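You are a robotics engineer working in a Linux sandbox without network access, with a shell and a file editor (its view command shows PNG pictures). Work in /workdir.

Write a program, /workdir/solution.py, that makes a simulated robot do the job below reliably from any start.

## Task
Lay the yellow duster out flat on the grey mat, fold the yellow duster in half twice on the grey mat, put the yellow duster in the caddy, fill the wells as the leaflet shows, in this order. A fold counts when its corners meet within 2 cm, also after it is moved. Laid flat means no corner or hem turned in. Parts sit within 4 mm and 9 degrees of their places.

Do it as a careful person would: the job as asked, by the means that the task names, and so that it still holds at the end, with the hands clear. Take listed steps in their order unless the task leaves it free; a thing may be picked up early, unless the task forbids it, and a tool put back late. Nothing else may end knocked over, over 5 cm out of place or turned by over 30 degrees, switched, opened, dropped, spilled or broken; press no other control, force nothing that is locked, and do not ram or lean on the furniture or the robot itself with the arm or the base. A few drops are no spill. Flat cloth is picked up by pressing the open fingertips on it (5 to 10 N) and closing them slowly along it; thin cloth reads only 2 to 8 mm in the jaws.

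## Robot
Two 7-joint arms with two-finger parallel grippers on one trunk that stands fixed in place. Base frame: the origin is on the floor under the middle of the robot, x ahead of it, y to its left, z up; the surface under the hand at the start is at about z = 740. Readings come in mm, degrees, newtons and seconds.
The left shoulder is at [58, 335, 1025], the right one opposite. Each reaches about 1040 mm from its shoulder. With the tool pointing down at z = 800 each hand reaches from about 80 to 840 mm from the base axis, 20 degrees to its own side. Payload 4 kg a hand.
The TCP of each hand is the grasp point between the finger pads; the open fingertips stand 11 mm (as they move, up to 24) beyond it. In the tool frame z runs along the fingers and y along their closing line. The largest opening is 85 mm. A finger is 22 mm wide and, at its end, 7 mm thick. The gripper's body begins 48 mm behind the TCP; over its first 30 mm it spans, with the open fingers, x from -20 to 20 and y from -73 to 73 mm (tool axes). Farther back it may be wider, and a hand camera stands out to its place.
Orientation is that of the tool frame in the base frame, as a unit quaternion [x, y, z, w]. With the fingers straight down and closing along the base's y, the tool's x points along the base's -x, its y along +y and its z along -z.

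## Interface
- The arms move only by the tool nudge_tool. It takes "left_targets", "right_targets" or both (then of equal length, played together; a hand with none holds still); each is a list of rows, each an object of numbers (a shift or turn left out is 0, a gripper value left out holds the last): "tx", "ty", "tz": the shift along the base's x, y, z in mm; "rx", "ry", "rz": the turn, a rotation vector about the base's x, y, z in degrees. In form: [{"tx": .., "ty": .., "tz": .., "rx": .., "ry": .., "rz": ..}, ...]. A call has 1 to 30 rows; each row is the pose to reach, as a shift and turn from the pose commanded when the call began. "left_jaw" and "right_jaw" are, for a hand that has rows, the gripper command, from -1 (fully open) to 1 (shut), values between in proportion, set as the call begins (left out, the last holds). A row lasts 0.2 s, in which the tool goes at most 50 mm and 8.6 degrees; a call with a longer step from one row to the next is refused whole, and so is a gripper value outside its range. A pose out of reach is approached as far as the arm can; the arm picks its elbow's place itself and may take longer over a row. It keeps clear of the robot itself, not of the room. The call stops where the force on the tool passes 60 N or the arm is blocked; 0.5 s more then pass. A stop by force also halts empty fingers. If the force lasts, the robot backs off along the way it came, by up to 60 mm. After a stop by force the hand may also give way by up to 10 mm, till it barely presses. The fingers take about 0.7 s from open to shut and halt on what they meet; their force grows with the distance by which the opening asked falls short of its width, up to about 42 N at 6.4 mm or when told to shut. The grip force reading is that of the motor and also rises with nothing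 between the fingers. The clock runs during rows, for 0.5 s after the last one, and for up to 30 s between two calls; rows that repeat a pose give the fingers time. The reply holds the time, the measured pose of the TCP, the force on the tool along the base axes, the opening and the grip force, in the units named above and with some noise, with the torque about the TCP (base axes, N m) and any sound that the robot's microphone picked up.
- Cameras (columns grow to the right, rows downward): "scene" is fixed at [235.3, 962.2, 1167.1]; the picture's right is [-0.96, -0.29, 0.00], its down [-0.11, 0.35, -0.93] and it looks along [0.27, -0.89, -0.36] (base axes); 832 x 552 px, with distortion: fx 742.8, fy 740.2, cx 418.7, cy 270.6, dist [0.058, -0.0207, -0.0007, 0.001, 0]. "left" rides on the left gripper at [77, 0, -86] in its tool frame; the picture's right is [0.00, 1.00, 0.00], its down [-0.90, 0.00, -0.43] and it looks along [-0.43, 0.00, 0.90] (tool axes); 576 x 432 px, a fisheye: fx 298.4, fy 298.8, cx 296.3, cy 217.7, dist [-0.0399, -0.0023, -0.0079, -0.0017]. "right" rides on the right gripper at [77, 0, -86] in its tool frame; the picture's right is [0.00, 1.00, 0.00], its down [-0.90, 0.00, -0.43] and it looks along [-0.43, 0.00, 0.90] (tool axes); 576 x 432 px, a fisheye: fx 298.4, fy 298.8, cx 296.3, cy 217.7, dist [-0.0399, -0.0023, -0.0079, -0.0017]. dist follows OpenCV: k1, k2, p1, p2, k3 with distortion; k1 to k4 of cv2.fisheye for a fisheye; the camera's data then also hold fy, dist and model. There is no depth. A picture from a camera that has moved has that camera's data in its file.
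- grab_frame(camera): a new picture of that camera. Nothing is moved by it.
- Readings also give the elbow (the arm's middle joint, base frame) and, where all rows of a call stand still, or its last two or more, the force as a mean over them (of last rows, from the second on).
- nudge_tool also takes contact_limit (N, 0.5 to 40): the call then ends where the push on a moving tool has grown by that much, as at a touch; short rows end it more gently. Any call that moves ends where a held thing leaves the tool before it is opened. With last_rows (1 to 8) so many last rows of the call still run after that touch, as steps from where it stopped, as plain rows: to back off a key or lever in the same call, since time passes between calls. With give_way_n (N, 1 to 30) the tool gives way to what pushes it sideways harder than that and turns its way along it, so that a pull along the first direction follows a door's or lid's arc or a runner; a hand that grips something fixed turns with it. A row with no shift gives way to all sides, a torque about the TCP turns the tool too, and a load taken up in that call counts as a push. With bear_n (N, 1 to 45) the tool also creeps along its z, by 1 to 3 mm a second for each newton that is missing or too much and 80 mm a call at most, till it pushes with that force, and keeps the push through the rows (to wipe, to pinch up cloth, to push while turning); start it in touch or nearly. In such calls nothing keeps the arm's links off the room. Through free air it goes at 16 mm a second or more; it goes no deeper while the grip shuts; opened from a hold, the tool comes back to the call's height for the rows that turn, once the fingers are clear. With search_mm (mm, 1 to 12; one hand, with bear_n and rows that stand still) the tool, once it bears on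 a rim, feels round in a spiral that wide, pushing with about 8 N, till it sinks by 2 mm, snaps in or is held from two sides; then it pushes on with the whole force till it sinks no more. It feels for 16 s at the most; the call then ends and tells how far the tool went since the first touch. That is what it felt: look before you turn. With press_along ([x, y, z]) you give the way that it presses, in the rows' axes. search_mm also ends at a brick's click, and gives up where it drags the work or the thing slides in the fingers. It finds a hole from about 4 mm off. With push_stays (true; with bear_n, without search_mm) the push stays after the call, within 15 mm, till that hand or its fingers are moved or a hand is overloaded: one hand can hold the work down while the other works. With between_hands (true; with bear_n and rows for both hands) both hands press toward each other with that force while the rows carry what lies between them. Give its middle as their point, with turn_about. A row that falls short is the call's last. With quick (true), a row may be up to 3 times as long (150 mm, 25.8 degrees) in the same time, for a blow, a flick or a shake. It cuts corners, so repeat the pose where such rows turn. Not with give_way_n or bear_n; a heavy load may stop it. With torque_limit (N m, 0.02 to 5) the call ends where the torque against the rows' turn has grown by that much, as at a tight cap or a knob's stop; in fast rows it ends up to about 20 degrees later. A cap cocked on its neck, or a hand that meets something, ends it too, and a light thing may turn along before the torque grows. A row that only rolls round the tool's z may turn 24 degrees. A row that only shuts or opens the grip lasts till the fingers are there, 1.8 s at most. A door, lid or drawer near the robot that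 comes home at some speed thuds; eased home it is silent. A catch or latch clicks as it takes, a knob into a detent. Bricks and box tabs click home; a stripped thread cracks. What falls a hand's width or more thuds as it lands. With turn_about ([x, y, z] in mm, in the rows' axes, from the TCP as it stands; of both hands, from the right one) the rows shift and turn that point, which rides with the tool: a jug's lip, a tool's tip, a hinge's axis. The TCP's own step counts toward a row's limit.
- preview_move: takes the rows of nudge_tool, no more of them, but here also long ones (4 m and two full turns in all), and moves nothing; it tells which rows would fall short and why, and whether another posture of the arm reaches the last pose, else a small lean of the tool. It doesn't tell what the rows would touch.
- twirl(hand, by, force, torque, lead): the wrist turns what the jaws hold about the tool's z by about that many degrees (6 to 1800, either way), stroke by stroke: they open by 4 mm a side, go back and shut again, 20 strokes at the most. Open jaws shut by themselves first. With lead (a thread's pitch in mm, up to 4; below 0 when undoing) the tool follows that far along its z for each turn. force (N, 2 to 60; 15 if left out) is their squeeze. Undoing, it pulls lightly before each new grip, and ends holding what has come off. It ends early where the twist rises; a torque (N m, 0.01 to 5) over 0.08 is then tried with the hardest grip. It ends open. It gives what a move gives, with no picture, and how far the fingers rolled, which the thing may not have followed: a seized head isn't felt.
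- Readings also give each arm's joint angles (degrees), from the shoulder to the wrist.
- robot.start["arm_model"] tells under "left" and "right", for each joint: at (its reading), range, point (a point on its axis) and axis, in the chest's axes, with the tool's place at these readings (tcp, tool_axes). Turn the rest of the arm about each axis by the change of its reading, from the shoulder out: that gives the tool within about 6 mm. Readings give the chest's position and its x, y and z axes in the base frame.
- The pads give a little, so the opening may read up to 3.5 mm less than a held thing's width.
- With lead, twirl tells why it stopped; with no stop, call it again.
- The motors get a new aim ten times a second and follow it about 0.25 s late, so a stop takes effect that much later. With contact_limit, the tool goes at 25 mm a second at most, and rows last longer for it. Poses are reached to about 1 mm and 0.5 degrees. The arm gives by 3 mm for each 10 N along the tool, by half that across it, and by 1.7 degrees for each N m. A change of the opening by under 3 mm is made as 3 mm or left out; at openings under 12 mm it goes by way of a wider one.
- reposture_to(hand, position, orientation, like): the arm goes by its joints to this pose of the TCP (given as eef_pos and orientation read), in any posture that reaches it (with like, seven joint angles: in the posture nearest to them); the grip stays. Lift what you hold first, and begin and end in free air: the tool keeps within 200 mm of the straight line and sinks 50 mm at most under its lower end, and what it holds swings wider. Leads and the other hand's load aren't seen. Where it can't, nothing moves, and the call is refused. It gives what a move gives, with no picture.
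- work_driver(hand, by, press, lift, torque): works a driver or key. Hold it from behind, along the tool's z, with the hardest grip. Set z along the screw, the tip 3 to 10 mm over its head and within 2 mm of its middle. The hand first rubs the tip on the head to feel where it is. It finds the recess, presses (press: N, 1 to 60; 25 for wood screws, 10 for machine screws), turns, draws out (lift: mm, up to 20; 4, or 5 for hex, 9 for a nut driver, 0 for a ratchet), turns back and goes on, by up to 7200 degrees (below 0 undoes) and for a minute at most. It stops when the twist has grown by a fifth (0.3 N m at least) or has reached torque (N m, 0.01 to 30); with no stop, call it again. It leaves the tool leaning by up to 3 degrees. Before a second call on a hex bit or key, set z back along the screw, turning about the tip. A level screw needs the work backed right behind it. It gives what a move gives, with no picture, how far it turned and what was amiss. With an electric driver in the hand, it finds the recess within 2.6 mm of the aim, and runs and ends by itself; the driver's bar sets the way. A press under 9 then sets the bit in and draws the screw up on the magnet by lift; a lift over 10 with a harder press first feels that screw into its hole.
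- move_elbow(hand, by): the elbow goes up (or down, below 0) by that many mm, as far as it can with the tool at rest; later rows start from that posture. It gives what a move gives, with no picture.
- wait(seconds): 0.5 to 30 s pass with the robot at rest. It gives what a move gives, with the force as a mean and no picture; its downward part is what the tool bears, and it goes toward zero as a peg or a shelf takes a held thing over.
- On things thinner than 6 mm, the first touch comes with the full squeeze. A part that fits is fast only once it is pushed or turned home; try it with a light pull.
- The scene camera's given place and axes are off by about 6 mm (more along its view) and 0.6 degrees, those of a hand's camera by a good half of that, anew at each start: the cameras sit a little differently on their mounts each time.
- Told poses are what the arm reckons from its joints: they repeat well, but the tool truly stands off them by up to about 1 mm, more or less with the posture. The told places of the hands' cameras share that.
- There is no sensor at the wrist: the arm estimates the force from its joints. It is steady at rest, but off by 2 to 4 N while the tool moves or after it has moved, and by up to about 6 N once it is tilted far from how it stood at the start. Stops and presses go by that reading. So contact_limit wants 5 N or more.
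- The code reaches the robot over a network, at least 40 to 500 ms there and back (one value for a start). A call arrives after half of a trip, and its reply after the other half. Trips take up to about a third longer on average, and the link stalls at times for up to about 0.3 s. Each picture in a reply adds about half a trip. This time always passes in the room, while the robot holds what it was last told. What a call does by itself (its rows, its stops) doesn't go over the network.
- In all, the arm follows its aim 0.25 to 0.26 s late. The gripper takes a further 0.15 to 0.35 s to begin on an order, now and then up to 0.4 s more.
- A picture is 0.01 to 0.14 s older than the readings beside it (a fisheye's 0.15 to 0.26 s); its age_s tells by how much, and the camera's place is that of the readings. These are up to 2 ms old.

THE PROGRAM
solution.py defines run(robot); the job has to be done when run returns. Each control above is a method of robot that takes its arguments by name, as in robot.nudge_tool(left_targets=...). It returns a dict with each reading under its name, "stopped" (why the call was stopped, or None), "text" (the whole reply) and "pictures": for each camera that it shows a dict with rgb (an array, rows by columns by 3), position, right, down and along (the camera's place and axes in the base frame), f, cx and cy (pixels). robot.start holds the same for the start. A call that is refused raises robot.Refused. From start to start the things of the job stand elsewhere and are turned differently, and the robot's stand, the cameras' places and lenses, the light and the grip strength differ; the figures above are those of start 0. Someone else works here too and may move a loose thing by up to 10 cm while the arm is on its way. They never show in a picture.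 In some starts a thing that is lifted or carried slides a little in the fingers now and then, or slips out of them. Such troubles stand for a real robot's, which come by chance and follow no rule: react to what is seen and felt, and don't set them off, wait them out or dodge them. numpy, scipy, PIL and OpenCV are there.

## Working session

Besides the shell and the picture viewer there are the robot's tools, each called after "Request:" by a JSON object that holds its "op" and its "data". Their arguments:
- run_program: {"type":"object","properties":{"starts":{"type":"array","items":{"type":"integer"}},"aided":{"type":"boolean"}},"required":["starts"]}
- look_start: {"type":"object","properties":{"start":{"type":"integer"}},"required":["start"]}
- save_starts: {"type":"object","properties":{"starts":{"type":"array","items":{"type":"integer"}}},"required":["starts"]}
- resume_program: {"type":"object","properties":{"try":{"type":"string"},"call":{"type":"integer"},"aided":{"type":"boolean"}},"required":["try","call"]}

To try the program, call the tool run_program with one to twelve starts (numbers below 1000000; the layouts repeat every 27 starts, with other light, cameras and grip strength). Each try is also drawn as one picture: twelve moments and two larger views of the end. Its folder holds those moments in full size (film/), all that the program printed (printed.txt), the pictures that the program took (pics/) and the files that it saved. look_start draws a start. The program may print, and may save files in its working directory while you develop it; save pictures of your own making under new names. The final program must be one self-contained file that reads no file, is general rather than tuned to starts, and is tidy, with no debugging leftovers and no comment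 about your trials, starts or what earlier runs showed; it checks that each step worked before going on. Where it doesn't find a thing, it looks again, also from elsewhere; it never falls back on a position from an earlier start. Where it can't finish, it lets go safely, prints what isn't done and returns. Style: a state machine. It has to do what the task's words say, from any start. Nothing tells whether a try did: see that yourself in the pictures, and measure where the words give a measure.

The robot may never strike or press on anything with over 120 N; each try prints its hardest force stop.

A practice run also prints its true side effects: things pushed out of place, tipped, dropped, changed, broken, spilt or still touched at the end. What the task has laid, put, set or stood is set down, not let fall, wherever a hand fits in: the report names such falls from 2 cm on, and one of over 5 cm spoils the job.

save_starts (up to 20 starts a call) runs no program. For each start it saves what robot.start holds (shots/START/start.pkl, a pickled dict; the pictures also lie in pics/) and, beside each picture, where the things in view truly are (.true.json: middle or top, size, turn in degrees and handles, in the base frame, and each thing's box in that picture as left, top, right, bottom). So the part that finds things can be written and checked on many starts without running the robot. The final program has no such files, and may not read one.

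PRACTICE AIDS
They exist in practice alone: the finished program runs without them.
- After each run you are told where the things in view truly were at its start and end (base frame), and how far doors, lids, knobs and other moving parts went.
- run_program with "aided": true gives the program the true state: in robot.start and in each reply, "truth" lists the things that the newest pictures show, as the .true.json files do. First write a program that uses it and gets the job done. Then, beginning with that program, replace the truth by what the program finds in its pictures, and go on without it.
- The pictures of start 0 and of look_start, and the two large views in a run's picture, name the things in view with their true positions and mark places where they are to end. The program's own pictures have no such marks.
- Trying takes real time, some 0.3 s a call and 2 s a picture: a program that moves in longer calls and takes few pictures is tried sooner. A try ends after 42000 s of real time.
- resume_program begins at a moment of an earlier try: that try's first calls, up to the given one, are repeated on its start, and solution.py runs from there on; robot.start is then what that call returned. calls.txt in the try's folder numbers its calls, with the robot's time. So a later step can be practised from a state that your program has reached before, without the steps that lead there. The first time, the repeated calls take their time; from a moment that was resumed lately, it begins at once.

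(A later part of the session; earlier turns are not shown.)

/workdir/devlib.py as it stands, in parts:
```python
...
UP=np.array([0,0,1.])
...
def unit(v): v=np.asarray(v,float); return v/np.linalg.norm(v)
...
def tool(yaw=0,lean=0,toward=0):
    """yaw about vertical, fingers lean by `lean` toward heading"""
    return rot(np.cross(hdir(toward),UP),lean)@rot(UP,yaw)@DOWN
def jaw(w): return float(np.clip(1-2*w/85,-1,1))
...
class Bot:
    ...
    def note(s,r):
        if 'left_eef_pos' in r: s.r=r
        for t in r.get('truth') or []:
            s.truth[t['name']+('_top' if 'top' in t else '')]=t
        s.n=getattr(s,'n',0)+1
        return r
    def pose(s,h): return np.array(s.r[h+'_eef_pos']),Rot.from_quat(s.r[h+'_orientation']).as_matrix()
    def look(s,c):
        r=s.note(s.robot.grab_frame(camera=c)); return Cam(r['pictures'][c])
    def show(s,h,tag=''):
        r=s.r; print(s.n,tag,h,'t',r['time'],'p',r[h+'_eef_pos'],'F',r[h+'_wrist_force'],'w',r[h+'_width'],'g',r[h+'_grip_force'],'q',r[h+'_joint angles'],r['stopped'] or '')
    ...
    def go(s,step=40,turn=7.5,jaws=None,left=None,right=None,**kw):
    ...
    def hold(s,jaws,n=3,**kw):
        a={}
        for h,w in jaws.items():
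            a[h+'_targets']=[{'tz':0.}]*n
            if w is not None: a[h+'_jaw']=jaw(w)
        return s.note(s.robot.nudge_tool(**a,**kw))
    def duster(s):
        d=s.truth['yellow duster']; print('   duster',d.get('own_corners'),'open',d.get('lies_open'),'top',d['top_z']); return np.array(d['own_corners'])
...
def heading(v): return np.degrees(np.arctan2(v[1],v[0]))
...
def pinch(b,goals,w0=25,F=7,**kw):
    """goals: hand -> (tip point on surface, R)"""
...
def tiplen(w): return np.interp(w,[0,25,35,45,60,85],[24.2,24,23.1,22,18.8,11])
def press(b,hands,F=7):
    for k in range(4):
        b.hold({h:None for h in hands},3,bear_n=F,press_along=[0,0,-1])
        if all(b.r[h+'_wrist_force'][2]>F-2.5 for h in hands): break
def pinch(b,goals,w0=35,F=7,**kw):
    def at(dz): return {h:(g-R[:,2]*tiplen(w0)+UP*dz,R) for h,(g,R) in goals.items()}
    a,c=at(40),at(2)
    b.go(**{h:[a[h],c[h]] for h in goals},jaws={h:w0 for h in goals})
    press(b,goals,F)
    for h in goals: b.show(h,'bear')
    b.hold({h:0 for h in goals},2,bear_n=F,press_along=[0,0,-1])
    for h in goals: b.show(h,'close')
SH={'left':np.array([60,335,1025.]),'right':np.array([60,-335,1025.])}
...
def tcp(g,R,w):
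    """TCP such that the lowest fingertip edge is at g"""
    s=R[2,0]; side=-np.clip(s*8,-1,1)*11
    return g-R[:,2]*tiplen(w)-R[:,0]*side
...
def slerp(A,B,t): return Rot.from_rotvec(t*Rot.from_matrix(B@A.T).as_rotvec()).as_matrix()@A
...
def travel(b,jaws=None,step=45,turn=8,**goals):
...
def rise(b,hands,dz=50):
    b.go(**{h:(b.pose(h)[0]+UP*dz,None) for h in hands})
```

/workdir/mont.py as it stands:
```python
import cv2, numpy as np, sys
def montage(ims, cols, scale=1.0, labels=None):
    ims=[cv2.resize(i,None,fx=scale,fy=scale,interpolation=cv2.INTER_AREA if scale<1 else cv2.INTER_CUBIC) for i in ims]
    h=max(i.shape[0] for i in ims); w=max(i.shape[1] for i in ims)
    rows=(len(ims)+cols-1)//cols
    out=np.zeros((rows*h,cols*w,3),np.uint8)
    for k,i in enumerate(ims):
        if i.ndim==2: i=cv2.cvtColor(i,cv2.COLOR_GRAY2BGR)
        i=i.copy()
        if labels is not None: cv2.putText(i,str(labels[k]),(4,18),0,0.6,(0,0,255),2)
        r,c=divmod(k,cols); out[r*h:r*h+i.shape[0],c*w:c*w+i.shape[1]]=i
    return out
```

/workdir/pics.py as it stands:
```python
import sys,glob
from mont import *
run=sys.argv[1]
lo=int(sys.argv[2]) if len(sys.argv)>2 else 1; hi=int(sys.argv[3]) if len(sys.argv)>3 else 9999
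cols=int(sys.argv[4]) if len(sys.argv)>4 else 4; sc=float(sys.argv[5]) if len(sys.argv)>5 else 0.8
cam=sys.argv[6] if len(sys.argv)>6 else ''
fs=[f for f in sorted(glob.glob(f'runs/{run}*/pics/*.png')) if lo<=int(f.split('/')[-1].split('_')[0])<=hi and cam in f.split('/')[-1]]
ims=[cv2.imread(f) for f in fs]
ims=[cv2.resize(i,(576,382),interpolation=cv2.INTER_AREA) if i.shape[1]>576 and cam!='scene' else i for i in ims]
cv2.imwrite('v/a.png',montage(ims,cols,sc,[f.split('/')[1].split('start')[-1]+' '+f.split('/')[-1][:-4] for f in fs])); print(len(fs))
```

View /workdir/v/a.png

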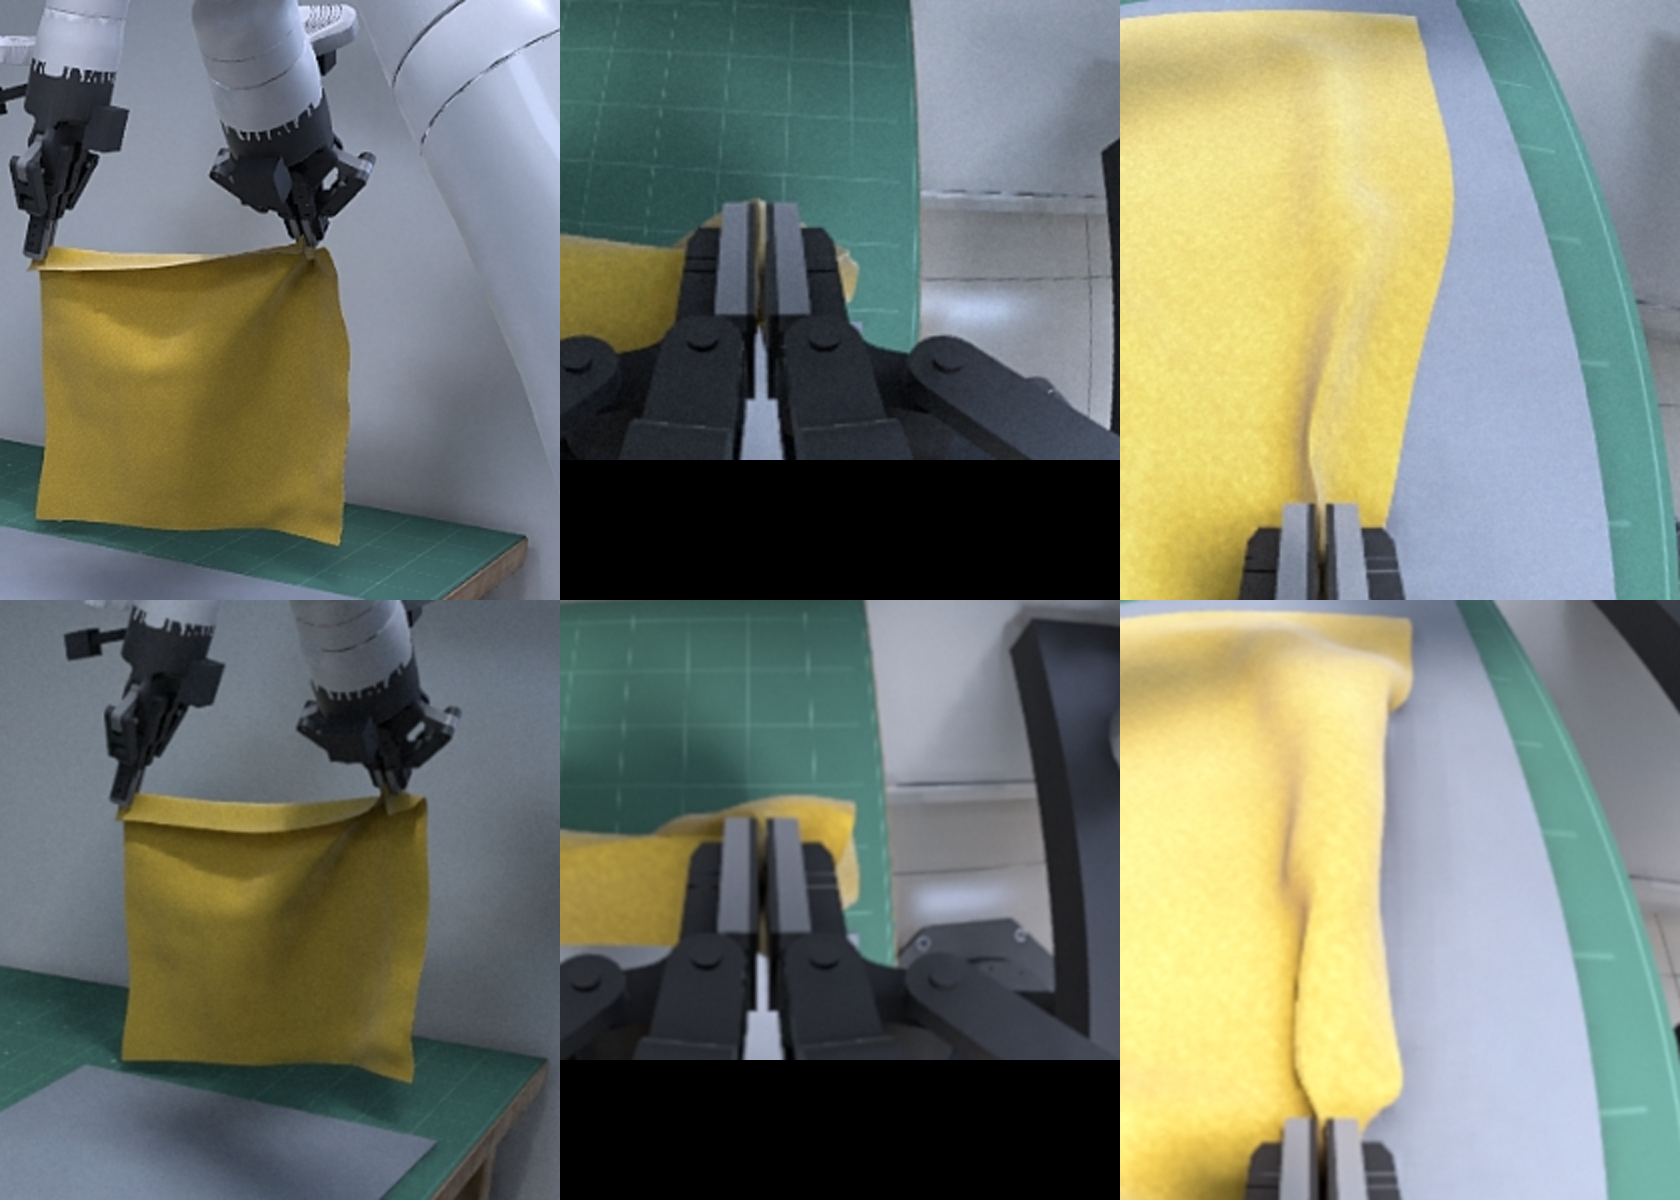

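```bash
cd /workdir; cat >> devlib.py <<'EOF'
def view(b,M,tag=''):
    travel(b,left=(np.array([M[0]-70,M[1]+10,1030]),tool(0,4,0)),right=(np.array([M[0]-100,M[1]-270,950]),tool(0)))
    c=b.look('left'); print(tag,end=''); return b.duster()
def fold1(b,M,C,l0=(12,12),l1=(12,45),ie=8,ic=28,H=100,over=0,zend=6):
    ex=unit((C[0]+C[1]-C[2]-C[3])*[1,1,0]); ey=np.cross(UP,ex); yw=heading(ex)
    g={'left':C[1]-ex*ie-ey*ic,'right':C[0]-ex*ie+ey*ic}
    t={'left':C[2]+ex*(ie-over)-ey*(ic+15),'right':C[3]+ex*(ie-over)+ey*(ic+15)}
    for h in SH: g[h][2]=745; t[h][2]=745+zend
    l0=dict(zip(SH,l0)); l1=dict(zip(SH,l1))
    travel(b,**{h:(g[h]+UP*80,tool(yw,l0[h],yw)) for h in SH})
    pinch(b,{h:(g[h],tool(yw,l0[h],yw)) for h in SH})
    P={h:[] for h in SH}
    for u in np.linspace(0,1,17)[1:]:
        s=(1-np.cos(np.pi*u))/2; z=H*np.sin(np.pi*u)
        for h in SH:
            Rt=tool(yw,l0[h]+(l1[h]-l0[h])*u,yw); P[h].append((tcp(g[h]+(t[h]-g[h])*s+UP*z,Rt,0),Rt))
    b.go(**{h:P[h][:9] for h in SH},step=20); b.look('scene')
    b.go(**{h:P[h][9:] for h in SH},step=20); b.look('scene'); b.look('left'); b.look('right'); b.duster()
    for h in SH: b.show(h,'laid')
    b.hold({'left':38,'right':38},3); b.look('left'); b.duster()
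    b.go(**{h:(b.pose(h)[0]-ex*25+UP*15,None) for h in SH})
    rise(b,SH)
    b.look('scene')
    return view(b,M,'folded')
EOF
cat > solution.py <<'EOF'
import sys; sys.path.insert(0,'/workdir')
from devlib import *
def run(robot):
    b=Bot(robot); b.hold({'left':None},1); b.look('left')
    M=np.array(b.truth['grey mat']['centre']); C=b.duster()
    fold1(b,M,C)
EOF
cat runs/013_start11/calls.txt | tail -3
```

```text
25 41.4 s grab_frame
26 47.5 s nudge_tool
27 47.7 s grab_frame
```

Request:
{"op": "resume_program", "data": {"try": "013_start11", "call": 26, "aided": true}}

```text
start 11: the program ran to its end; ended at 89 s after 21 calls; force stops 0; side effects: none; picture: runs/014_start11/film.png
truly, at the start (base frame, mm): yellow duster middle [735.0, -456.0, 741.0], its own corners [[940.0, -536.0, 741.0], [815.0, -261.0, 742.0], [538.0, -385.0, 741.0], [680.0, -540.0, 749.0]], 98% lying open; grey mat top [595.0, -100.0, 744.0], turned -86.0 degrees; caddy top [531.0, 220.0, 746.0], turned -90.0 degrees; caddy middle [580.0, 220.0, 755.0], turned -90.0 degrees; silver paint bottle middle [399.0, 395.0, 755.0], turned -94.0 degrees; gold paint bottle middle [690.0, 477.0, 783.0], turned -159.0 degrees; black paint bottle middle [715.0, 368.0, 783.0], turned -123.0 degrees; white glue bottle middle [648.0, 558.0, 757.0], turned -7.0 degrees; red paint dauber middle [423.0, 445.0, 770.0], turned -60.0 degrees; blue paint dauber middle [628.0, 443.0, 776.0], turned 170.0 degrees; green paint dauber middle [520.0, 338.0, 769.0], turned 103.0 degrees; orange paint dauber middle [580.0, 337.0, 770.0], turned 56.0 degrees; grey mat middle [595.0, -100.0, 742.0], turned -86.0 degrees; bottle board middle [595.0, 422.0, 743.0], turned -93.0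 degrees
truly, at the end (base frame, mm): yellow duster middle [525.0, -85.0, 749.0], its own corners [[679.0, -100.0, 745.0], [452.0, 34.0, 754.0], [439.0, 46.0, 745.0], [464.0, -248.0, 745.0]], 56% lying open; grey mat top [595.0, -100.0, 744.0], turned -86.0 degrees; caddy top [531.0, 220.0, 746.0], turned -90.0 degrees; caddy middle [580.0, 220.0, 755.0], turned -90.0 degrees; silver paint bottle middle [399.0, 395.0, 755.0], turned -94.0 degrees; gold paint bottle middle [690.0, 477.0, 783.0], turned -159.0 degrees; black paint bottle middle [715.0, 368.0, 783.0], turned -123.0 degrees; white glue bottle middle [648.0, 558.0, 757.0], turned -7.0 degrees; red paint dauber middle [423.0, 445.0, 770.0], turned -60.0 degrees; blue paint dauber middle [628.0, 443.0, 776.0], turned 170.0 degrees; green paint dauber middle [520.0, 338.0, 769.0], turned 103.0 degrees; orange paint dauber middle [580.0, 337.0, 770.0], turned 56.0 degrees; grey mat middle [595.0, -100.0, 742.0], turned -86.0 degrees
   duster [[754.0, -247.0, 745.0], [736.0, 54.0, 746.0], [439.0, 46.0, 745.0], [454.0, -250.0, 745.0]] open 1.0 top 749.0
7 bear left t 64.8 p [734.5, 26.5, 769.6] F [-0.7, 0.5, 7.2] w 37.2 g 0.4 q [18.9, 69.8, -25.0, 43.2, 33.3, 61.3, 138.8] 
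7 bear right t 64.8 p [752.4, -218.7, 769.2] F [-0.7, -2.0, 7.3] w 38.1 g 1.1 q [-3.4, 65.5, -34.1, 58.7, 41.6, 54.5, 148.5] 
8 close left t 70.8 p [734.9, 25.0, 770.4] F [1.5, 0.7, 6.9] w 2.1 g 13.4 q [19.1, 69.7, -24.9, 43.1, 33.4, 61.3, 138.6] 
8 close right t 70.8 p [754.0, -221.8, 770.8] F [1.1, -1.5, 7.0] w 0.0 g 3.0 q [-4.0, 65.2, -34.2, 59.3, 41.7, 53.6, 148.5] 
   duster [[679.0, -100.0, 745.0], [463.0, 11.0, 766.0], [439.0, 46.0, 745.0], [464.0, -248.0, 745.0]] open 0.55 top 792.0
14 laid left t 78.2 p [460.2, 4.1, 805.5] F [2.3, 0.9, 1.8] w 2.1 g 13.2 q [30.3, 41.7, -21.1, 100.2, 38.5, 37.7, 103.2] 
14 laid right t 78.2 p [463.6, -207.6, 813.0] F [0.9, 0.2, -1.8] w 0.0 g 0.0 q [-12.4, 62.8, -67.2, 144.9, 123.2, 83.3, 41.6] 
   duster [[679.0, -100.0, 745.0], [452.0, 34.0, 754.0], [439.0, 46.0, 745.0], [464.0, -248.0, 745.0]] open 0.56 top 773.0
SHORT left 150.84936194760658 stopped in row 15 (right hand): the arm was blocked (upper arm on something outside); the commanded pose is now the measured one [28.1, 35.7, -28.5, 88.1, 29.3, 56.9, 112.3]
SHORT right 151.19649466836196 stopped in row 15 (right hand): the arm was blocked (upper arm on something outside); the commanded pose is now the measured one [-35.1, 54.6, -90.5, 133.2, 94.5, 69.7, -18.7]
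folded   duster [[679.0, -100.0, 745.0], [452.0, 34.0, 754.0], [439.0, 46.0, 745.0], [464.0, -248.0, 745.0]] open 0.56 top 773.0
```

```bash
cd /workdir; python pics.py 014_start 36 999 4 0.8
```

```text
8
```

View /workdir/v/a.png

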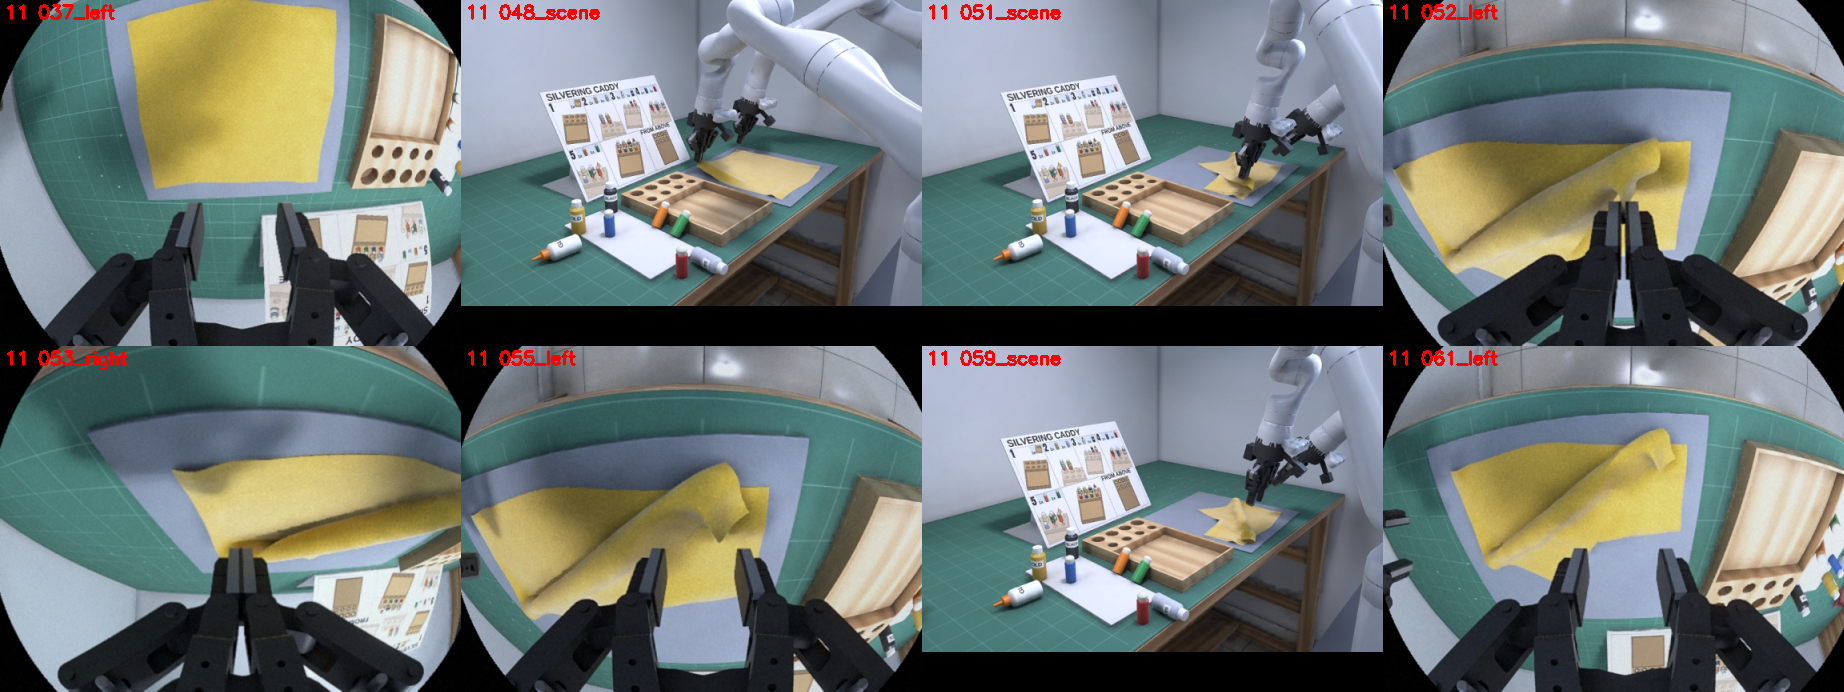

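```bash
cd /workdir; python - <<'EOF'
s=open('devlib.py').read()
i=s.rindex('def view(')
s=s[:i]+'''YAW={'left':0,'right':180}
def view(b,M,tag=''):
    travel(b,left=(np.array([M[0]-70,M[1]+10,1030]),tool(0,4,0)),right=(np.array([M[0]-60,M[1]-270,950]),tool(180)))
    c=b.look('left'); print(tag,end=''); return b.duster()
def fold1(b,M,C,l0=(12,12),l1=(12,45),ie=8,ic=28,H=100,over=0,zend=6):
    ex=unit((C[0]+C[1]-C[2]-C[3])*[1,1,0]); ey=np.cross(UP,ex); yw=heading(ex)
    g={'left':C[1]-ex*ie-ey*ic,'right':C[0]-ex*ie+ey*ic}
    t={'left':C[2]+ex*(ie-over)-ey*(ic+15),'right':C[3]+ex*(ie-over)+ey*(ic+15)}
    for h in SH: g[h][2]=745; t[h][2]=745+zend
    l0=dict(zip(SH,l0)); l1=dict(zip(SH,l1))
    travel(b,**{h:(g[h]+UP*80,tool(yw+YAW[h],l0[h],yw)) for h in SH})
    pinch(b,{h:(g[h],tool(yw+YAW[h],l0[h],yw)) for h in SH})
    P={h:[] for h in SH}
    for u in np.linspace(0,1,17)[1:]:
        s=(1-np.cos(np.pi*u))/2; z=H*np.sin(np.pi*u)
        for h in SH:
            Rt=tool(yw+YAW[h],l0[h]+(l1[h]-l0[h])*u,yw); P[h].append((tcp(g[h]+(t[h]-g[h])*s+UP*z,Rt,0),Rt))
    b.go(**{h:P[h][:9] for h in SH},step=20); b.look('scene')
    b.go(**{h:P[h][9:] for h in SH},step=20); b.look('scene'); b.look('left'); b.look('right'); b.duster()
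    for h in SH: b.show(h,'laid')
    b.hold({'left':38,'right':38},3); b.look('left'); b.duster()
    b.go(**{h:(b.pose(h)[0]-ex*10+UP*25,None) for h in SH})
    rise(b,SH)
    b.look('scene')
    return view(b,M,'folded')
'''
open('devlib.py','w').write(s)
EOF
cat > solution.py <<'EOF'
import sys; sys.path.insert(0,'/workdir')
from devlib import *
def run(robot):
    b=Bot(robot); b.hold({'left':None},1); b.look('left')
    M=np.array(b.truth['grey mat']['centre']); C=b.duster()
    fold1(b,M,C,l0=(12,4),l1=(42,20),ie=16,ic=30)
EOF

```

```text
(no output)
```

Request:
{"op": "resume_program", "data": {"try": "013_start11", "call": 23, "aided": true}}

```text
start 11: the program ran to its end; ended at 73 s after 19 calls; force stops 0; side effects: none; picture: runs/015_start11/film.png
truly, at the start (base frame, mm): yellow duster middle [735.0, -456.0, 741.0], its own corners [[940.0, -536.0, 741.0], [815.0, -261.0, 742.0], [538.0, -385.0, 741.0], [680.0, -540.0, 749.0]], 98% lying open; grey mat top [595.0, -100.0, 744.0], turned -86.0 degrees; caddy top [531.0, 220.0, 746.0], turned -90.0 degrees; caddy middle [580.0, 220.0, 755.0], turned -90.0 degrees; silver paint bottle middle [399.0, 395.0, 755.0], turned -94.0 degrees; gold paint bottle middle [690.0, 477.0, 783.0], turned -159.0 degrees; black paint bottle middle [715.0, 368.0, 783.0], turned -123.0 degrees; white glue bottle middle [648.0, 558.0, 757.0], turned -7.0 degrees; red paint dauber middle [423.0, 445.0, 770.0], turned -60.0 degrees; blue paint dauber middle [628.0, 443.0, 776.0], turned 170.0 degrees; green paint dauber middle [520.0, 338.0, 769.0], turned 103.0 degrees; orange paint dauber middle [580.0, 337.0, 770.0], turned 56.0 degrees; grey mat middle [595.0, -100.0, 742.0],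 turned -86.0 degrees; bottle board middle [595.0, 422.0, 743.0], turned -93.0 degrees
truly, at the end (base frame, mm): yellow duster middle [494.0, -99.0, 748.0], its own corners [[492.0, -241.0, 748.0], [480.0, 33.0, 748.0], [441.0, 46.0, 745.0], [457.0, -251.0, 745.0]], 44% lying open; grey mat top [595.0, -100.0, 744.0], turned -86.0 degrees; caddy top [531.0, 220.0, 746.0], turned -90.0 degrees; caddy middle [580.0, 220.0, 755.0], turned -90.0 degrees; silver paint bottle middle [399.0, 395.0, 755.0], turned -94.0 degrees; gold paint bottle middle [690.0, 477.0, 783.0], turned -159.0 degrees; black paint bottle middle [715.0, 368.0, 783.0], turned -123.0 degrees; white glue bottle middle [648.0, 558.0, 757.0], turned -7.0 degrees; red paint dauber middle [423.0, 445.0, 770.0], turned -60.0 degrees; blue paint dauber middle [628.0, 443.0, 776.0], turned 170.0 degrees; green paint dauber middle [520.0, 338.0, 769.0], turned 103.0 degrees; orange paint dauber middle [580.0, 337.0, 770.0], turned 56.0 degrees; grey mat middle [595.0, -100.0, 742.0], turned -86.0 degrees
   duster [[754.0, -247.0, 745.0], [736.0, 54.0, 746.0], [439.0, 46.0, 745.0], [454.0, -250.0, 745.0]] open 1.0 top 749.0
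5 bear left t 48.8 p [726.6, 23.7, 769.6] F [0.7, -0.2, 4.9] w 37.2 g 0.2 q [19.2, 68.3, -23.5, 46.2, 31.9, 59.3, 138.1] 
5 bear right t 48.8 p [742.8, -216.9, 768.4] F [-2.4, -0.1, 6.5] w 37.5 g 0.1 q [11.1, 65.2, 4.6, 48.1, -4.2, 62.9, -6.4] 
6 close left t 54.8 p [726.3, 15.8, 770.9] F [3.4, -9.1, 6.9] w 2.7 g 8.2 q [19.4, 68.3, -23.9, 46.2, 31.6, 58.6, 138.0] 
6 close right t 54.8 p [744.0, -206.4, 770.8] F [1.5, 9.7, 6.7] w 4.5 g 10.0 q [11.3, 65.0, 4.0, 48.2, -4.8, 62.4, -6.6] 
   duster [[497.0, -221.0, 746.0], [479.0, 17.0, 753.0], [441.0, 46.0, 745.0], [457.0, -251.0, 745.0]] open 0.44 top 770.0
12 laid left t 62.9 p [448.8, 6.1, 775.4] F [2.5, -6.4, 3.2] w 2.4 g 6.5 q [72.7, 47.7, 16.3, 120.4, 102.1, 26.2, 16.1] 
12 laid right t 62.9 p [472.1, -209.5, 777.8] F [1.5, 6.5, -1.4] w 2.1 g 38.7 q [31.0, 35.1, 12.9, 128.9, 1.4, -1.8, -22.2] 
   duster [[491.0, -242.0, 748.0], [482.0, 27.0, 748.0], [441.0, 46.0, 745.0], [457.0, -251.0, 745.0]] open 0.44 top 770.0
folded   duster [[492.0, -241.0, 748.0], [480.0, 33.0, 748.0], [441.0, 46.0, 745.0], [457.0, -251.0, 745.0]] open 0.44 top 770.0
```

```bash
cd /workdir; python pics.py 015_start 33 999 4 0.8
```

```text
8
```

View /workdir/v/a.png

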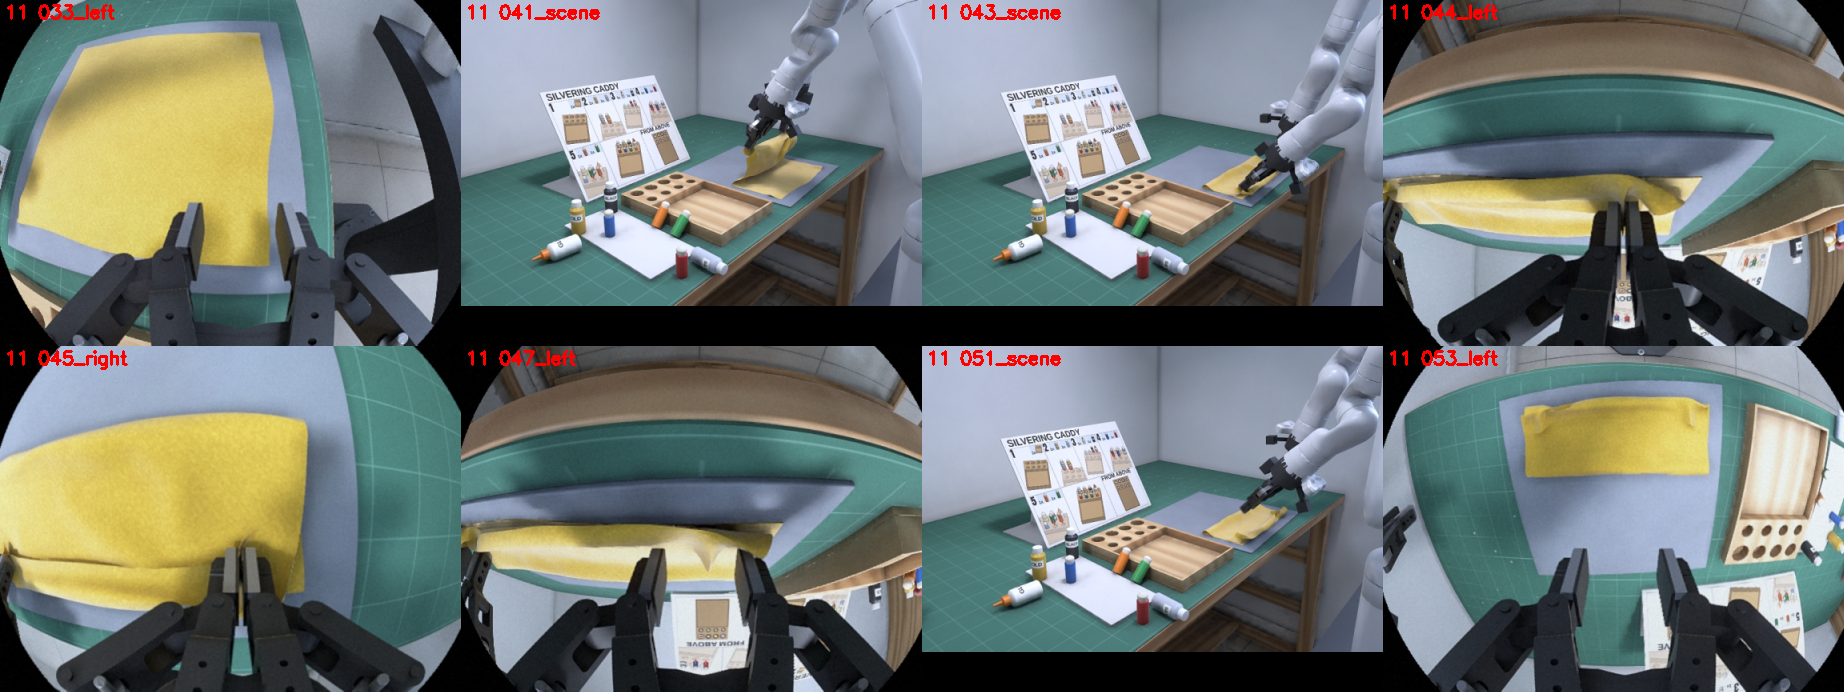

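```bash
cd /workdir; cat >> devlib.py <<'EOF'
def tcp(g,R,w):
    """TCP such that the lowest fingertip edge is at g"""
    s=R[2,0]; side=-np.clip(s*8,-1,1)*11
    return g-R[:,2]*tiplen(w)-R[:,0]*side
def fold1b(b,M,C,s0=(30,0),l1=(45,20),ie=(24,12),ic=16,H=100,over=(0,0),zend=5):
    ex=unit((C[0]+C[1]-C[2]-C[3])*[1,1,0]); ey=np.cross(UP,ex); yw=heading(ex)
    D=lambda v: dict(zip(SH,v)); s0,l1,ie,over=D(s0),D(l1),D(ie),D(over); sg=D((1,-1))
    K=D((1,0)); T=D((2,3))
    R0={h:tool(yw+90,s0[h],yw-90*sg[h]) for h in SH}
    R1={h:tool(yw+90,l1[h],yw) for h in SH}
    g={h:C[K[h]]-ex*ie[h]-ey*ic*sg[h] for h in SH}
    t={h:C[T[h]]+ex*(ie[h]+19-over[h])-ey*ic*sg[h] for h in SH}
    for h in SH: g[h][2]=745; t[h][2]=745+zend+7*np.sin(np.radians(l1[h]))
    travel(b,**{h:(g[h]+UP*80,R0[h]) for h in SH})
    pinch(b,{h:(g[h],R0[h]) for h in SH})
    b.look('left'); b.look('right')
    P={h:[] for h in SH}
    for u in np.linspace(0,1,17)[1:]:
        s=(1-np.cos(np.pi*u))/2; z=H*np.sin(np.pi*u)
        for h in SH:
            Rt=slerp(R0[h],R1[h],u); P[h].append((tcp(g[h]+(t[h]-g[h])*s+UP*z,Rt,0),Rt))
    b.go(**{h:P[h][:9] for h in SH},step=20); b.look('scene')
    b.go(**{h:P[h][9:] for h in SH},step=20); b.look('left'); b.look('right'); b.duster()
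    for h in SH: b.show(h,'laid')
    b.hold({'left':20,'right':20},3); b.look('left'); b.duster()
    b.go(**{h:(b.pose(h)[0]-R1[h][:,2]*30-ex*15,None) for h in SH},step=15)
    rise(b,SH)
    b.look('scene')
    return view(b,M,'folded')
EOF
cat > solution.py <<'EOF'
import sys; sys.path.insert(0,'/workdir')
from devlib import *
def run(robot):
    b=Bot(robot); b.hold({'left':None},1); b.look('left')
    M=np.array(b.truth['grey mat']['centre']); C=b.duster()
    fold1b(b,M,C)
EOF

```

```text
(no output)
```

Request:
{"op": "resume_program", "data": {"try": "013_start11", "call": 23, "aided": true}}

```text
start 11: the program ran to its end; ended at 72 s after 20 calls; force stops 0; side effects: none; picture: runs/016_start11/film.png
truly, at the start (base frame, mm): yellow duster middle [735.0, -456.0, 741.0], its own corners [[940.0, -536.0, 741.0], [815.0, -261.0, 742.0], [538.0, -385.0, 741.0], [680.0, -540.0, 749.0]], 98% lying open; grey mat top [595.0, -100.0, 744.0], turned -86.0 degrees; caddy top [531.0, 220.0, 746.0], turned -90.0 degrees; caddy middle [580.0, 220.0, 755.0], turned -90.0 degrees; silver paint bottle middle [399.0, 395.0, 755.0], turned -94.0 degrees; gold paint bottle middle [690.0, 477.0, 783.0], turned -159.0 degrees; black paint bottle middle [715.0, 368.0, 783.0], turned -123.0 degrees; white glue bottle middle [648.0, 558.0, 757.0], turned -7.0 degrees; red paint dauber middle [423.0, 445.0, 770.0], turned -60.0 degrees; blue paint dauber middle [628.0, 443.0, 776.0], turned 170.0 degrees; green paint dauber middle [520.0, 338.0, 769.0], turned 103.0 degrees; orange paint dauber middle [580.0, 337.0, 770.0], turned 56.0 degrees; grey mat middle [595.0, -100.0, 742.0], turned -86.0 degrees; bottle board middle [595.0, 422.0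, 743.0], turned -93.0 degrees
truly, at the end (base frame, mm): yellow duster middle [537.0, -82.0, 749.0], its own corners [[687.0, -131.0, 745.0], [475.0, 61.0, 750.0], [452.0, 51.0, 745.0], [462.0, -246.0, 745.0]], 57% lying open; grey mat top [595.0, -100.0, 744.0], turned -86.0 degrees; caddy top [531.0, 220.0, 746.0], turned -90.0 degrees; caddy middle [580.0, 220.0, 755.0], turned -90.0 degrees; silver paint bottle middle [399.0, 395.0, 755.0], turned -94.0 degrees; gold paint bottle middle [690.0, 477.0, 783.0], turned -159.0 degrees; black paint bottle middle [715.0, 368.0, 783.0], turned -123.0 degrees; white glue bottle middle [648.0, 558.0, 757.0], turned -7.0 degrees; red paint dauber middle [423.0, 445.0, 770.0], turned -60.0 degrees; blue paint dauber middle [628.0, 443.0, 776.0], turned 170.0 degrees; green paint dauber middle [520.0, 338.0, 769.0], turned 103.0 degrees; orange paint dauber middle [580.0, 337.0, 770.0], turned 56.0 degrees; grey mat middle [595.0, -100.0, 742.0], turned -86.0 degrees
   duster [[754.0, -247.0, 745.0], [736.0, 54.0, 746.0], [439.0, 46.0, 745.0], [454.0, -250.0, 745.0]] open 1.0 top 749.0
5 bear left t 48.7 p [712.3, 39.5, 770.1] F [0.0, 0.7, 6.0] w 37.2 g 1.1 q [2.2, 70.2, -26.7, 50.5, -5.6, 55.3, 81.4] 
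5 bear right t 48.7 p [742.5, -230.1, 767.9] F [-0.5, 0.3, 8.0] w 38.1 g 1.9 q [13.6, 69.1, 18.5, 40.1, -18.1, 72.7, -90.2] 
6 close left t 51.0 p [710.8, 38.4, 771.3] F [1.1, -0.8, 1.2] w 1.5 g 38.8 q [2.1, 70.1, -27.0, 50.8, -5.8, 55.3, 81.5] stopped in row 1 (left hand): the held thing left the tool; the commanded pose is now the measured one
6 close right t 51.0 p [742.8, -230.0, 769.1] F [-0.5, 0.7, 0.0] w 0.0 g 31.3 q [13.7, 68.8, 18.5, 40.6, -18.1, 72.4, -90.1] stopped in row 1 (left hand): the held thing left the tool; the commanded pose is now the measured one
   duster [[687.0, -131.0, 745.0], [490.0, 61.0, 762.0], [455.0, 51.0, 745.0], [462.0, -246.0, 745.0]] open 0.57 top 780.0
13 laid left t 60.1 p [465.3, 30.1, 772.1] F [2.3, -1.7, 2.5] w 1.5 g 39.0 q [91.4, 59.3, 48.1, 125.3, -8.0, -12.9, 28.3] 
13 laid right t 60.1 p [476.6, -232.6, 774.8] F [1.3, 1.0, -1.8] w 0.0 g 31.6 q [22.1, 35.1, 6.9, 129.8, -21.3, -4.3, -84.6] 
   duster [[687.0, -131.0, 745.0], [477.0, 62.0, 750.0], [455.0, 51.0, 745.0], [462.0, -246.0, 745.0]] open 0.57 top 780.0
SHORT left 177.53236324681765 None [29.6, 35.1, -38.8, 111.6, -103.3, -52.2, 175.0]
SHORT right 133.437700819521 None [23.1, 19.8, 17.9, 120.8, -10.6, 26.5, -61.9]
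folded   duster [[687.0, -131.0, 745.0], [475.0, 61.0, 750.0], [452.0, 51.0, 745.0], [462.0, -246.0, 745.0]] open 0.57 top 780.0
```

```bash
cd /workdir; python pics.py 016_start 34 999 4 0.8
```

```text
9
```

View /workdir/v/a.png

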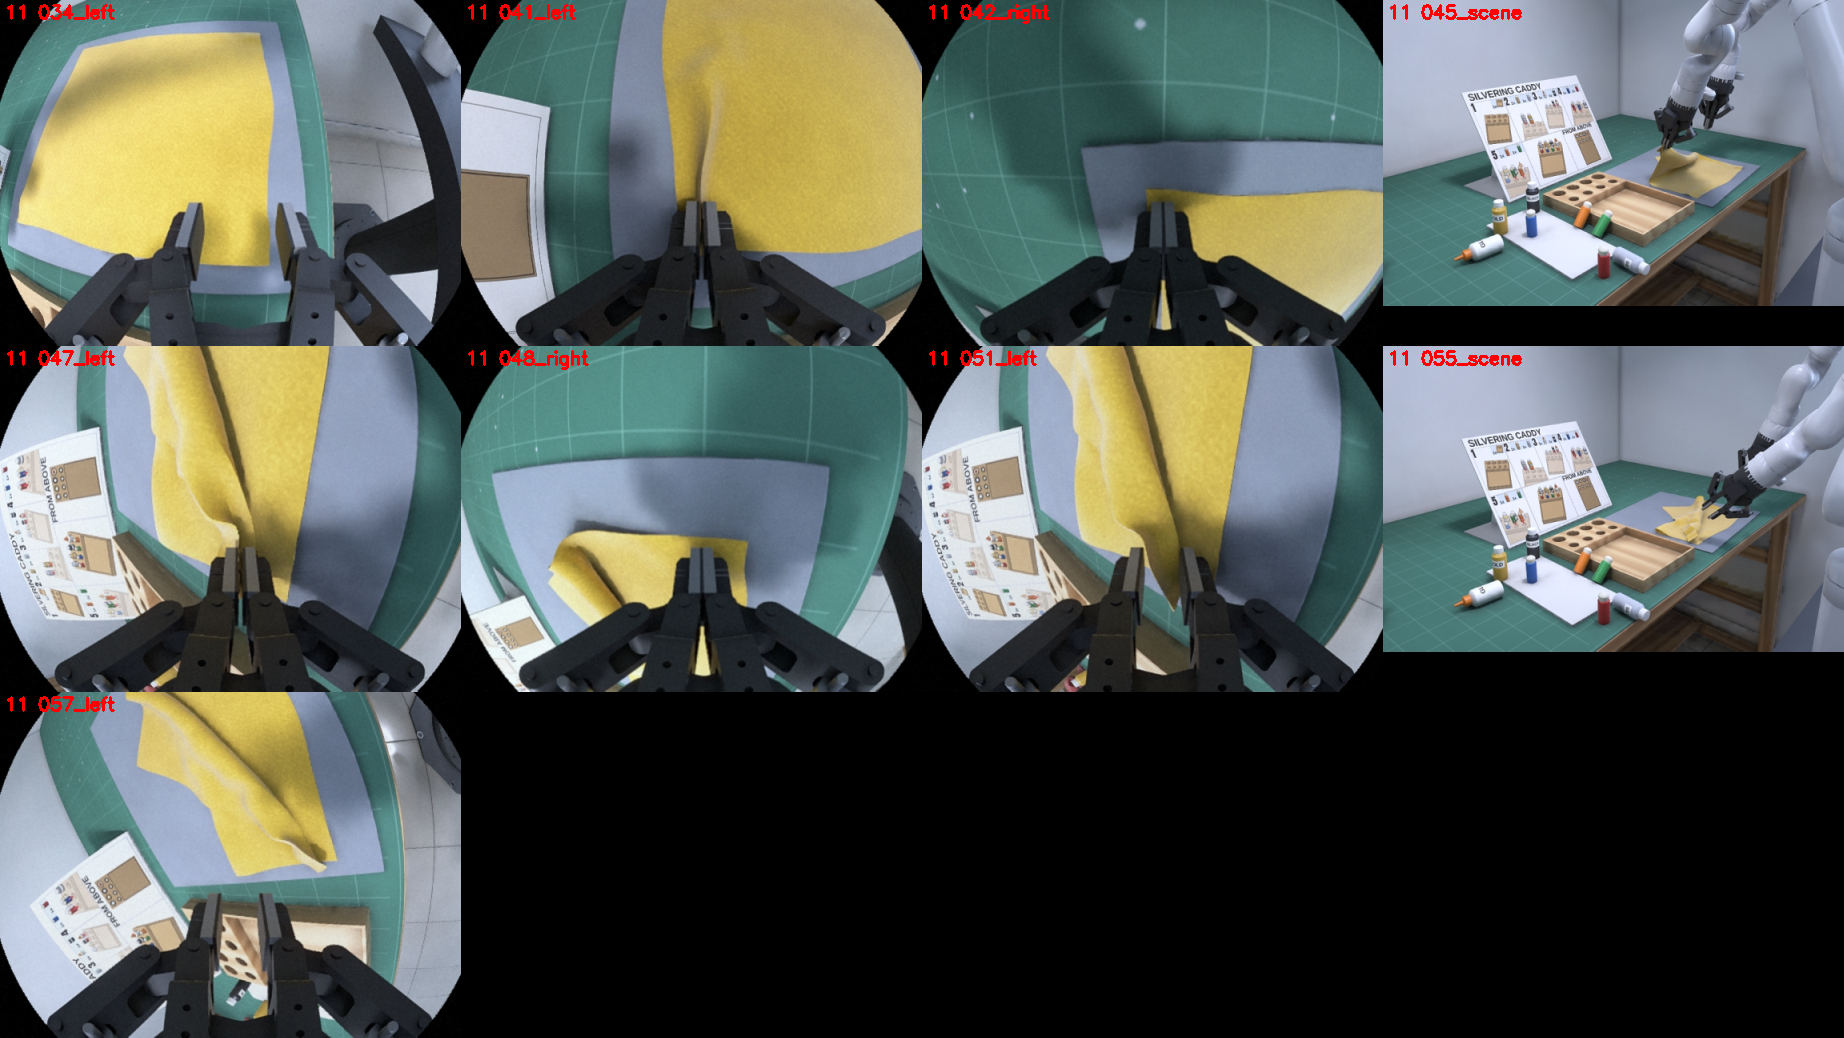

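```bash
cd /workdir; cat >> devlib.py <<'EOF'
def mid(g,R,w=0): return g-R[:,2]*tiplen(w)
def unpinch(b,outs,F=7,w=40):
    press(b,outs,F)
    a={h+'_targets':[dict(tx=float(d[0]*k),ty=float(d[1]*k)) for k in (.3,.7,1,1)] for h,d in outs.items()}
    b.note(b.robot.nudge_tool(**a,**{h+'_jaw':jaw(w) for h in outs},bear_n=F,press_along=[0,0,-1]))
    for h in outs: b.show(h,'open')
def foldz(b,M,C,ie=28,ic=16,xe=-120):
    ex=unit((C[0]+C[1]-C[2]-C[3])*[1,1,0]); ey=np.cross(UP,ex); yw=heading(ex)
    D=lambda v: dict(zip(SH,v)); sg=D((1,-1)); K=D((2,3)); T=D((1,0))
    R=lambda h,l=0: tool(yw+180-90*sg[h],l,yw+180)
    g={h:C[K[h]]+ex*ie-ey*ic*sg[h] for h in SH}
    for h in SH: g[h][2]=745
    travel(b,**{h:(g[h]+UP*80,R(h)) for h in SH})
    pinch(b,{h:(g[h],R(h)) for h in SH})
    M=M.copy(); M[2]=745; L=302-ie-19
    at=lambda h,x,z,l=0: (mid(M+ex*(xe+x)+ey*sg[h]*(151-ic-2)+UP*z,R(h,l)),R(h,l))
    b.go(**{h:[at(h,-10,100),at(h,-10,L+18)] for h in SH},step=20); b.look('scene'); b.duster()
    b.go(**{h:[at(h,0,L+5),at(h,185,L-160)] for h in SH},step=15); b.look('scene'); b.look('left'); b.look('right'); C=b.duster()
    t={h:C[T[h]]+ex*(ie+19)-ey*ic*sg[h] for h in SH}
    for h in SH: t[h][2]=746
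    fin=lambda h,x,z,l: (mid(t[h]+ex*x+UP*z,R(h,l)),R(h,l))
    b.go(**{h:[fin(h,60,75,10),fin(h,2,24,25),fin(h,3,9,20),fin(h,3,3,0)] for h in SH},step=15,turn=5)
    b.look('left'); b.look('right'); b.duster()
    unpinch(b,{h:-ex*19 for h in SH})
    b.look('left'); b.look('right'); b.duster()
    rise(b,SH)
    b.look('scene')
    return view(b,M,'folded')
EOF
cat > solution.py <<'EOF'
import sys; sys.path.insert(0,'/workdir')
from devlib import *
def run(robot):
    b=Bot(robot); b.hold({'left':None},1); b.look('left')
    M=np.array(b.truth['grey mat']['centre']); C=b.duster()
    foldz(b,M,C)
EOF

```

```text
(no output)
```

Request:
{"op": "resume_program", "data": {"try": "013_start11", "call": 23, "aided": true}}

```text
start 11: the program ran to its end; ended at 78 s after 23 calls; force stops 0; side effects: none; picture: runs/017_start11/film.png
truly, at the start (base frame, mm): yellow duster middle [735.0, -456.0, 741.0], its own corners [[940.0, -536.0, 741.0], [815.0, -261.0, 742.0], [538.0, -385.0, 741.0], [680.0, -540.0, 749.0]], 98% lying open; grey mat top [595.0, -100.0, 744.0], turned -86.0 degrees; caddy top [531.0, 220.0, 746.0], turned -90.0 degrees; caddy middle [580.0, 220.0, 755.0], turned -90.0 degrees; silver paint bottle middle [399.0, 395.0, 755.0], turned -94.0 degrees; gold paint bottle middle [690.0, 477.0, 783.0], turned -159.0 degrees; black paint bottle middle [715.0, 368.0, 783.0], turned -123.0 degrees; white glue bottle middle [648.0, 558.0, 757.0], turned -7.0 degrees; red paint dauber middle [423.0, 445.0, 770.0], turned -60.0 degrees; blue paint dauber middle [628.0, 443.0, 776.0], turned 170.0 degrees; green paint dauber middle [520.0, 338.0, 769.0], turned 103.0 degrees; orange paint dauber middle [580.0, 337.0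, 770.0], turned 56.0 degrees; grey mat middle [595.0, -100.0, 742.0], turned -86.0 degrees; bottle board middle [595.0, 422.0, 743.0], turned -93.0 degrees
truly, at the end (base frame, mm): yellow duster middle [539.0, -104.0, 747.0], its own corners [[471.0, -258.0, 745.0], [469.0, 41.0, 745.0], [469.0, 40.0, 746.0], [475.0, -259.0, 746.0]], 51% lying open; grey mat top [595.0, -100.0, 744.0], turned -86.0 degrees; caddy top [531.0, 220.0, 746.0], turned -90.0 degrees; caddy middle [580.0, 220.0, 755.0], turned -90.0 degrees; silver paint bottle middle [399.0, 395.0, 755.0], turned -94.0 degrees; gold paint bottle middle [690.0, 477.0, 783.0], turned -159.0 degrees; black paint bottle middle [715.0, 368.0, 783.0], turned -123.0 degrees; white glue bottle middle [648.0, 558.0, 757.0], turned -7.0 degrees; red paint dauber middle [423.0, 445.0, 770.0], turned -60.0 degrees; blue paint dauber middle [628.0, 443.0, 776.0], turned 170.0 degrees; green paint dauber middle [520.0, 338.0, 769.0], turned 103.0 degrees; orange paint dauber middle [580.0, 337.0, 770.0], turned 56.0 degrees; grey mat middle [595.0, -100.0, 742.0], turned -86.0 degrees
   duster [[754.0, -247.0, 745.0], [736.0, 54.0, 746.0], [439.0, 46.0, 745.0], [454.0, -250.0, 745.0]] open 1.0 top 749.0
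5 bear left t 48.5 p [467.8, 30.6, 768.0] F [-0.5, 2.5, 8.5] w 37.5 g 1.2 q [35.3, 46.1, -1.4, 93.5, 1.6, 40.5, 51.4] 
5 bear right t 48.5 p [482.3, -233.3, 767.7] F [-2.2, -0.2, 9.2] w 37.5 g 1.6 q [2.5, 41.6, -15.2, 108.2, 18.9, 32.9, 61.0] 
6 close left t 54.4 p [467.9, 29.5, 769.1] F [0.1, 1.6, 8.0] w 2.4 g 7.0 q [35.2, 45.9, -1.6, 93.7, 1.8, 40.2, 51.5] 
6 close right t 54.4 p [483.3, -232.7, 769.1] F [1.1, -0.2, 7.5] w 2.1 g 13.8 q [2.9, 41.5, -15.0, 107.9, 18.9, 33.3, 60.6] 
   duster [[479.0, -255.0, 754.0], [461.0, 40.0, 756.0], [457.0, 47.0, 1000.0], [462.0, -251.0, 999.0]] open 0.08 top 1028.0
   duster [[471.0, -258.0, 745.0], [469.0, 40.0, 745.0], [654.0, 50.0, 826.0], [659.0, -248.0, 825.0]] open 0.65 top 853.0
   duster [[471.0, -258.0, 745.0], [469.0, 41.0, 746.0], [506.0, 41.0, 746.0], [506.0, -257.0, 745.0]] open 0.48 top 767.0
17 open left t 71.9 p [499.5, 25.3, 768.7] F [1.8, -0.3, 0.6] w 40.5 g 0.0 q [34.4, 48.5, -0.2, 87.2, 0.2, 44.2, 54.2] 
17 open right t 71.9 p [503.0, -242.1, 768.0] F [4.3, 0.7, 3.4] w 40.5 g 1.1 q [0.5, 42.8, -15.9, 105.2, 19.4, 34.2, 62.9] 
   duster [[471.0, -258.0, 744.0], [468.0, 41.0, 745.0], [469.0, 40.0, 746.0], [476.0, -259.0, 747.0]] open 0.51 top 761.0
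folded   duster [[471.0, -258.0, 745.0], [469.0, 41.0, 745.0], [469.0, 40.0, 746.0], [475.0, -259.0, 746.0]] open 0.51 top 762.0
```

```bash
cd /workdir; python pics.py 017_start 34 999 4 0.8
```

```text
11
```

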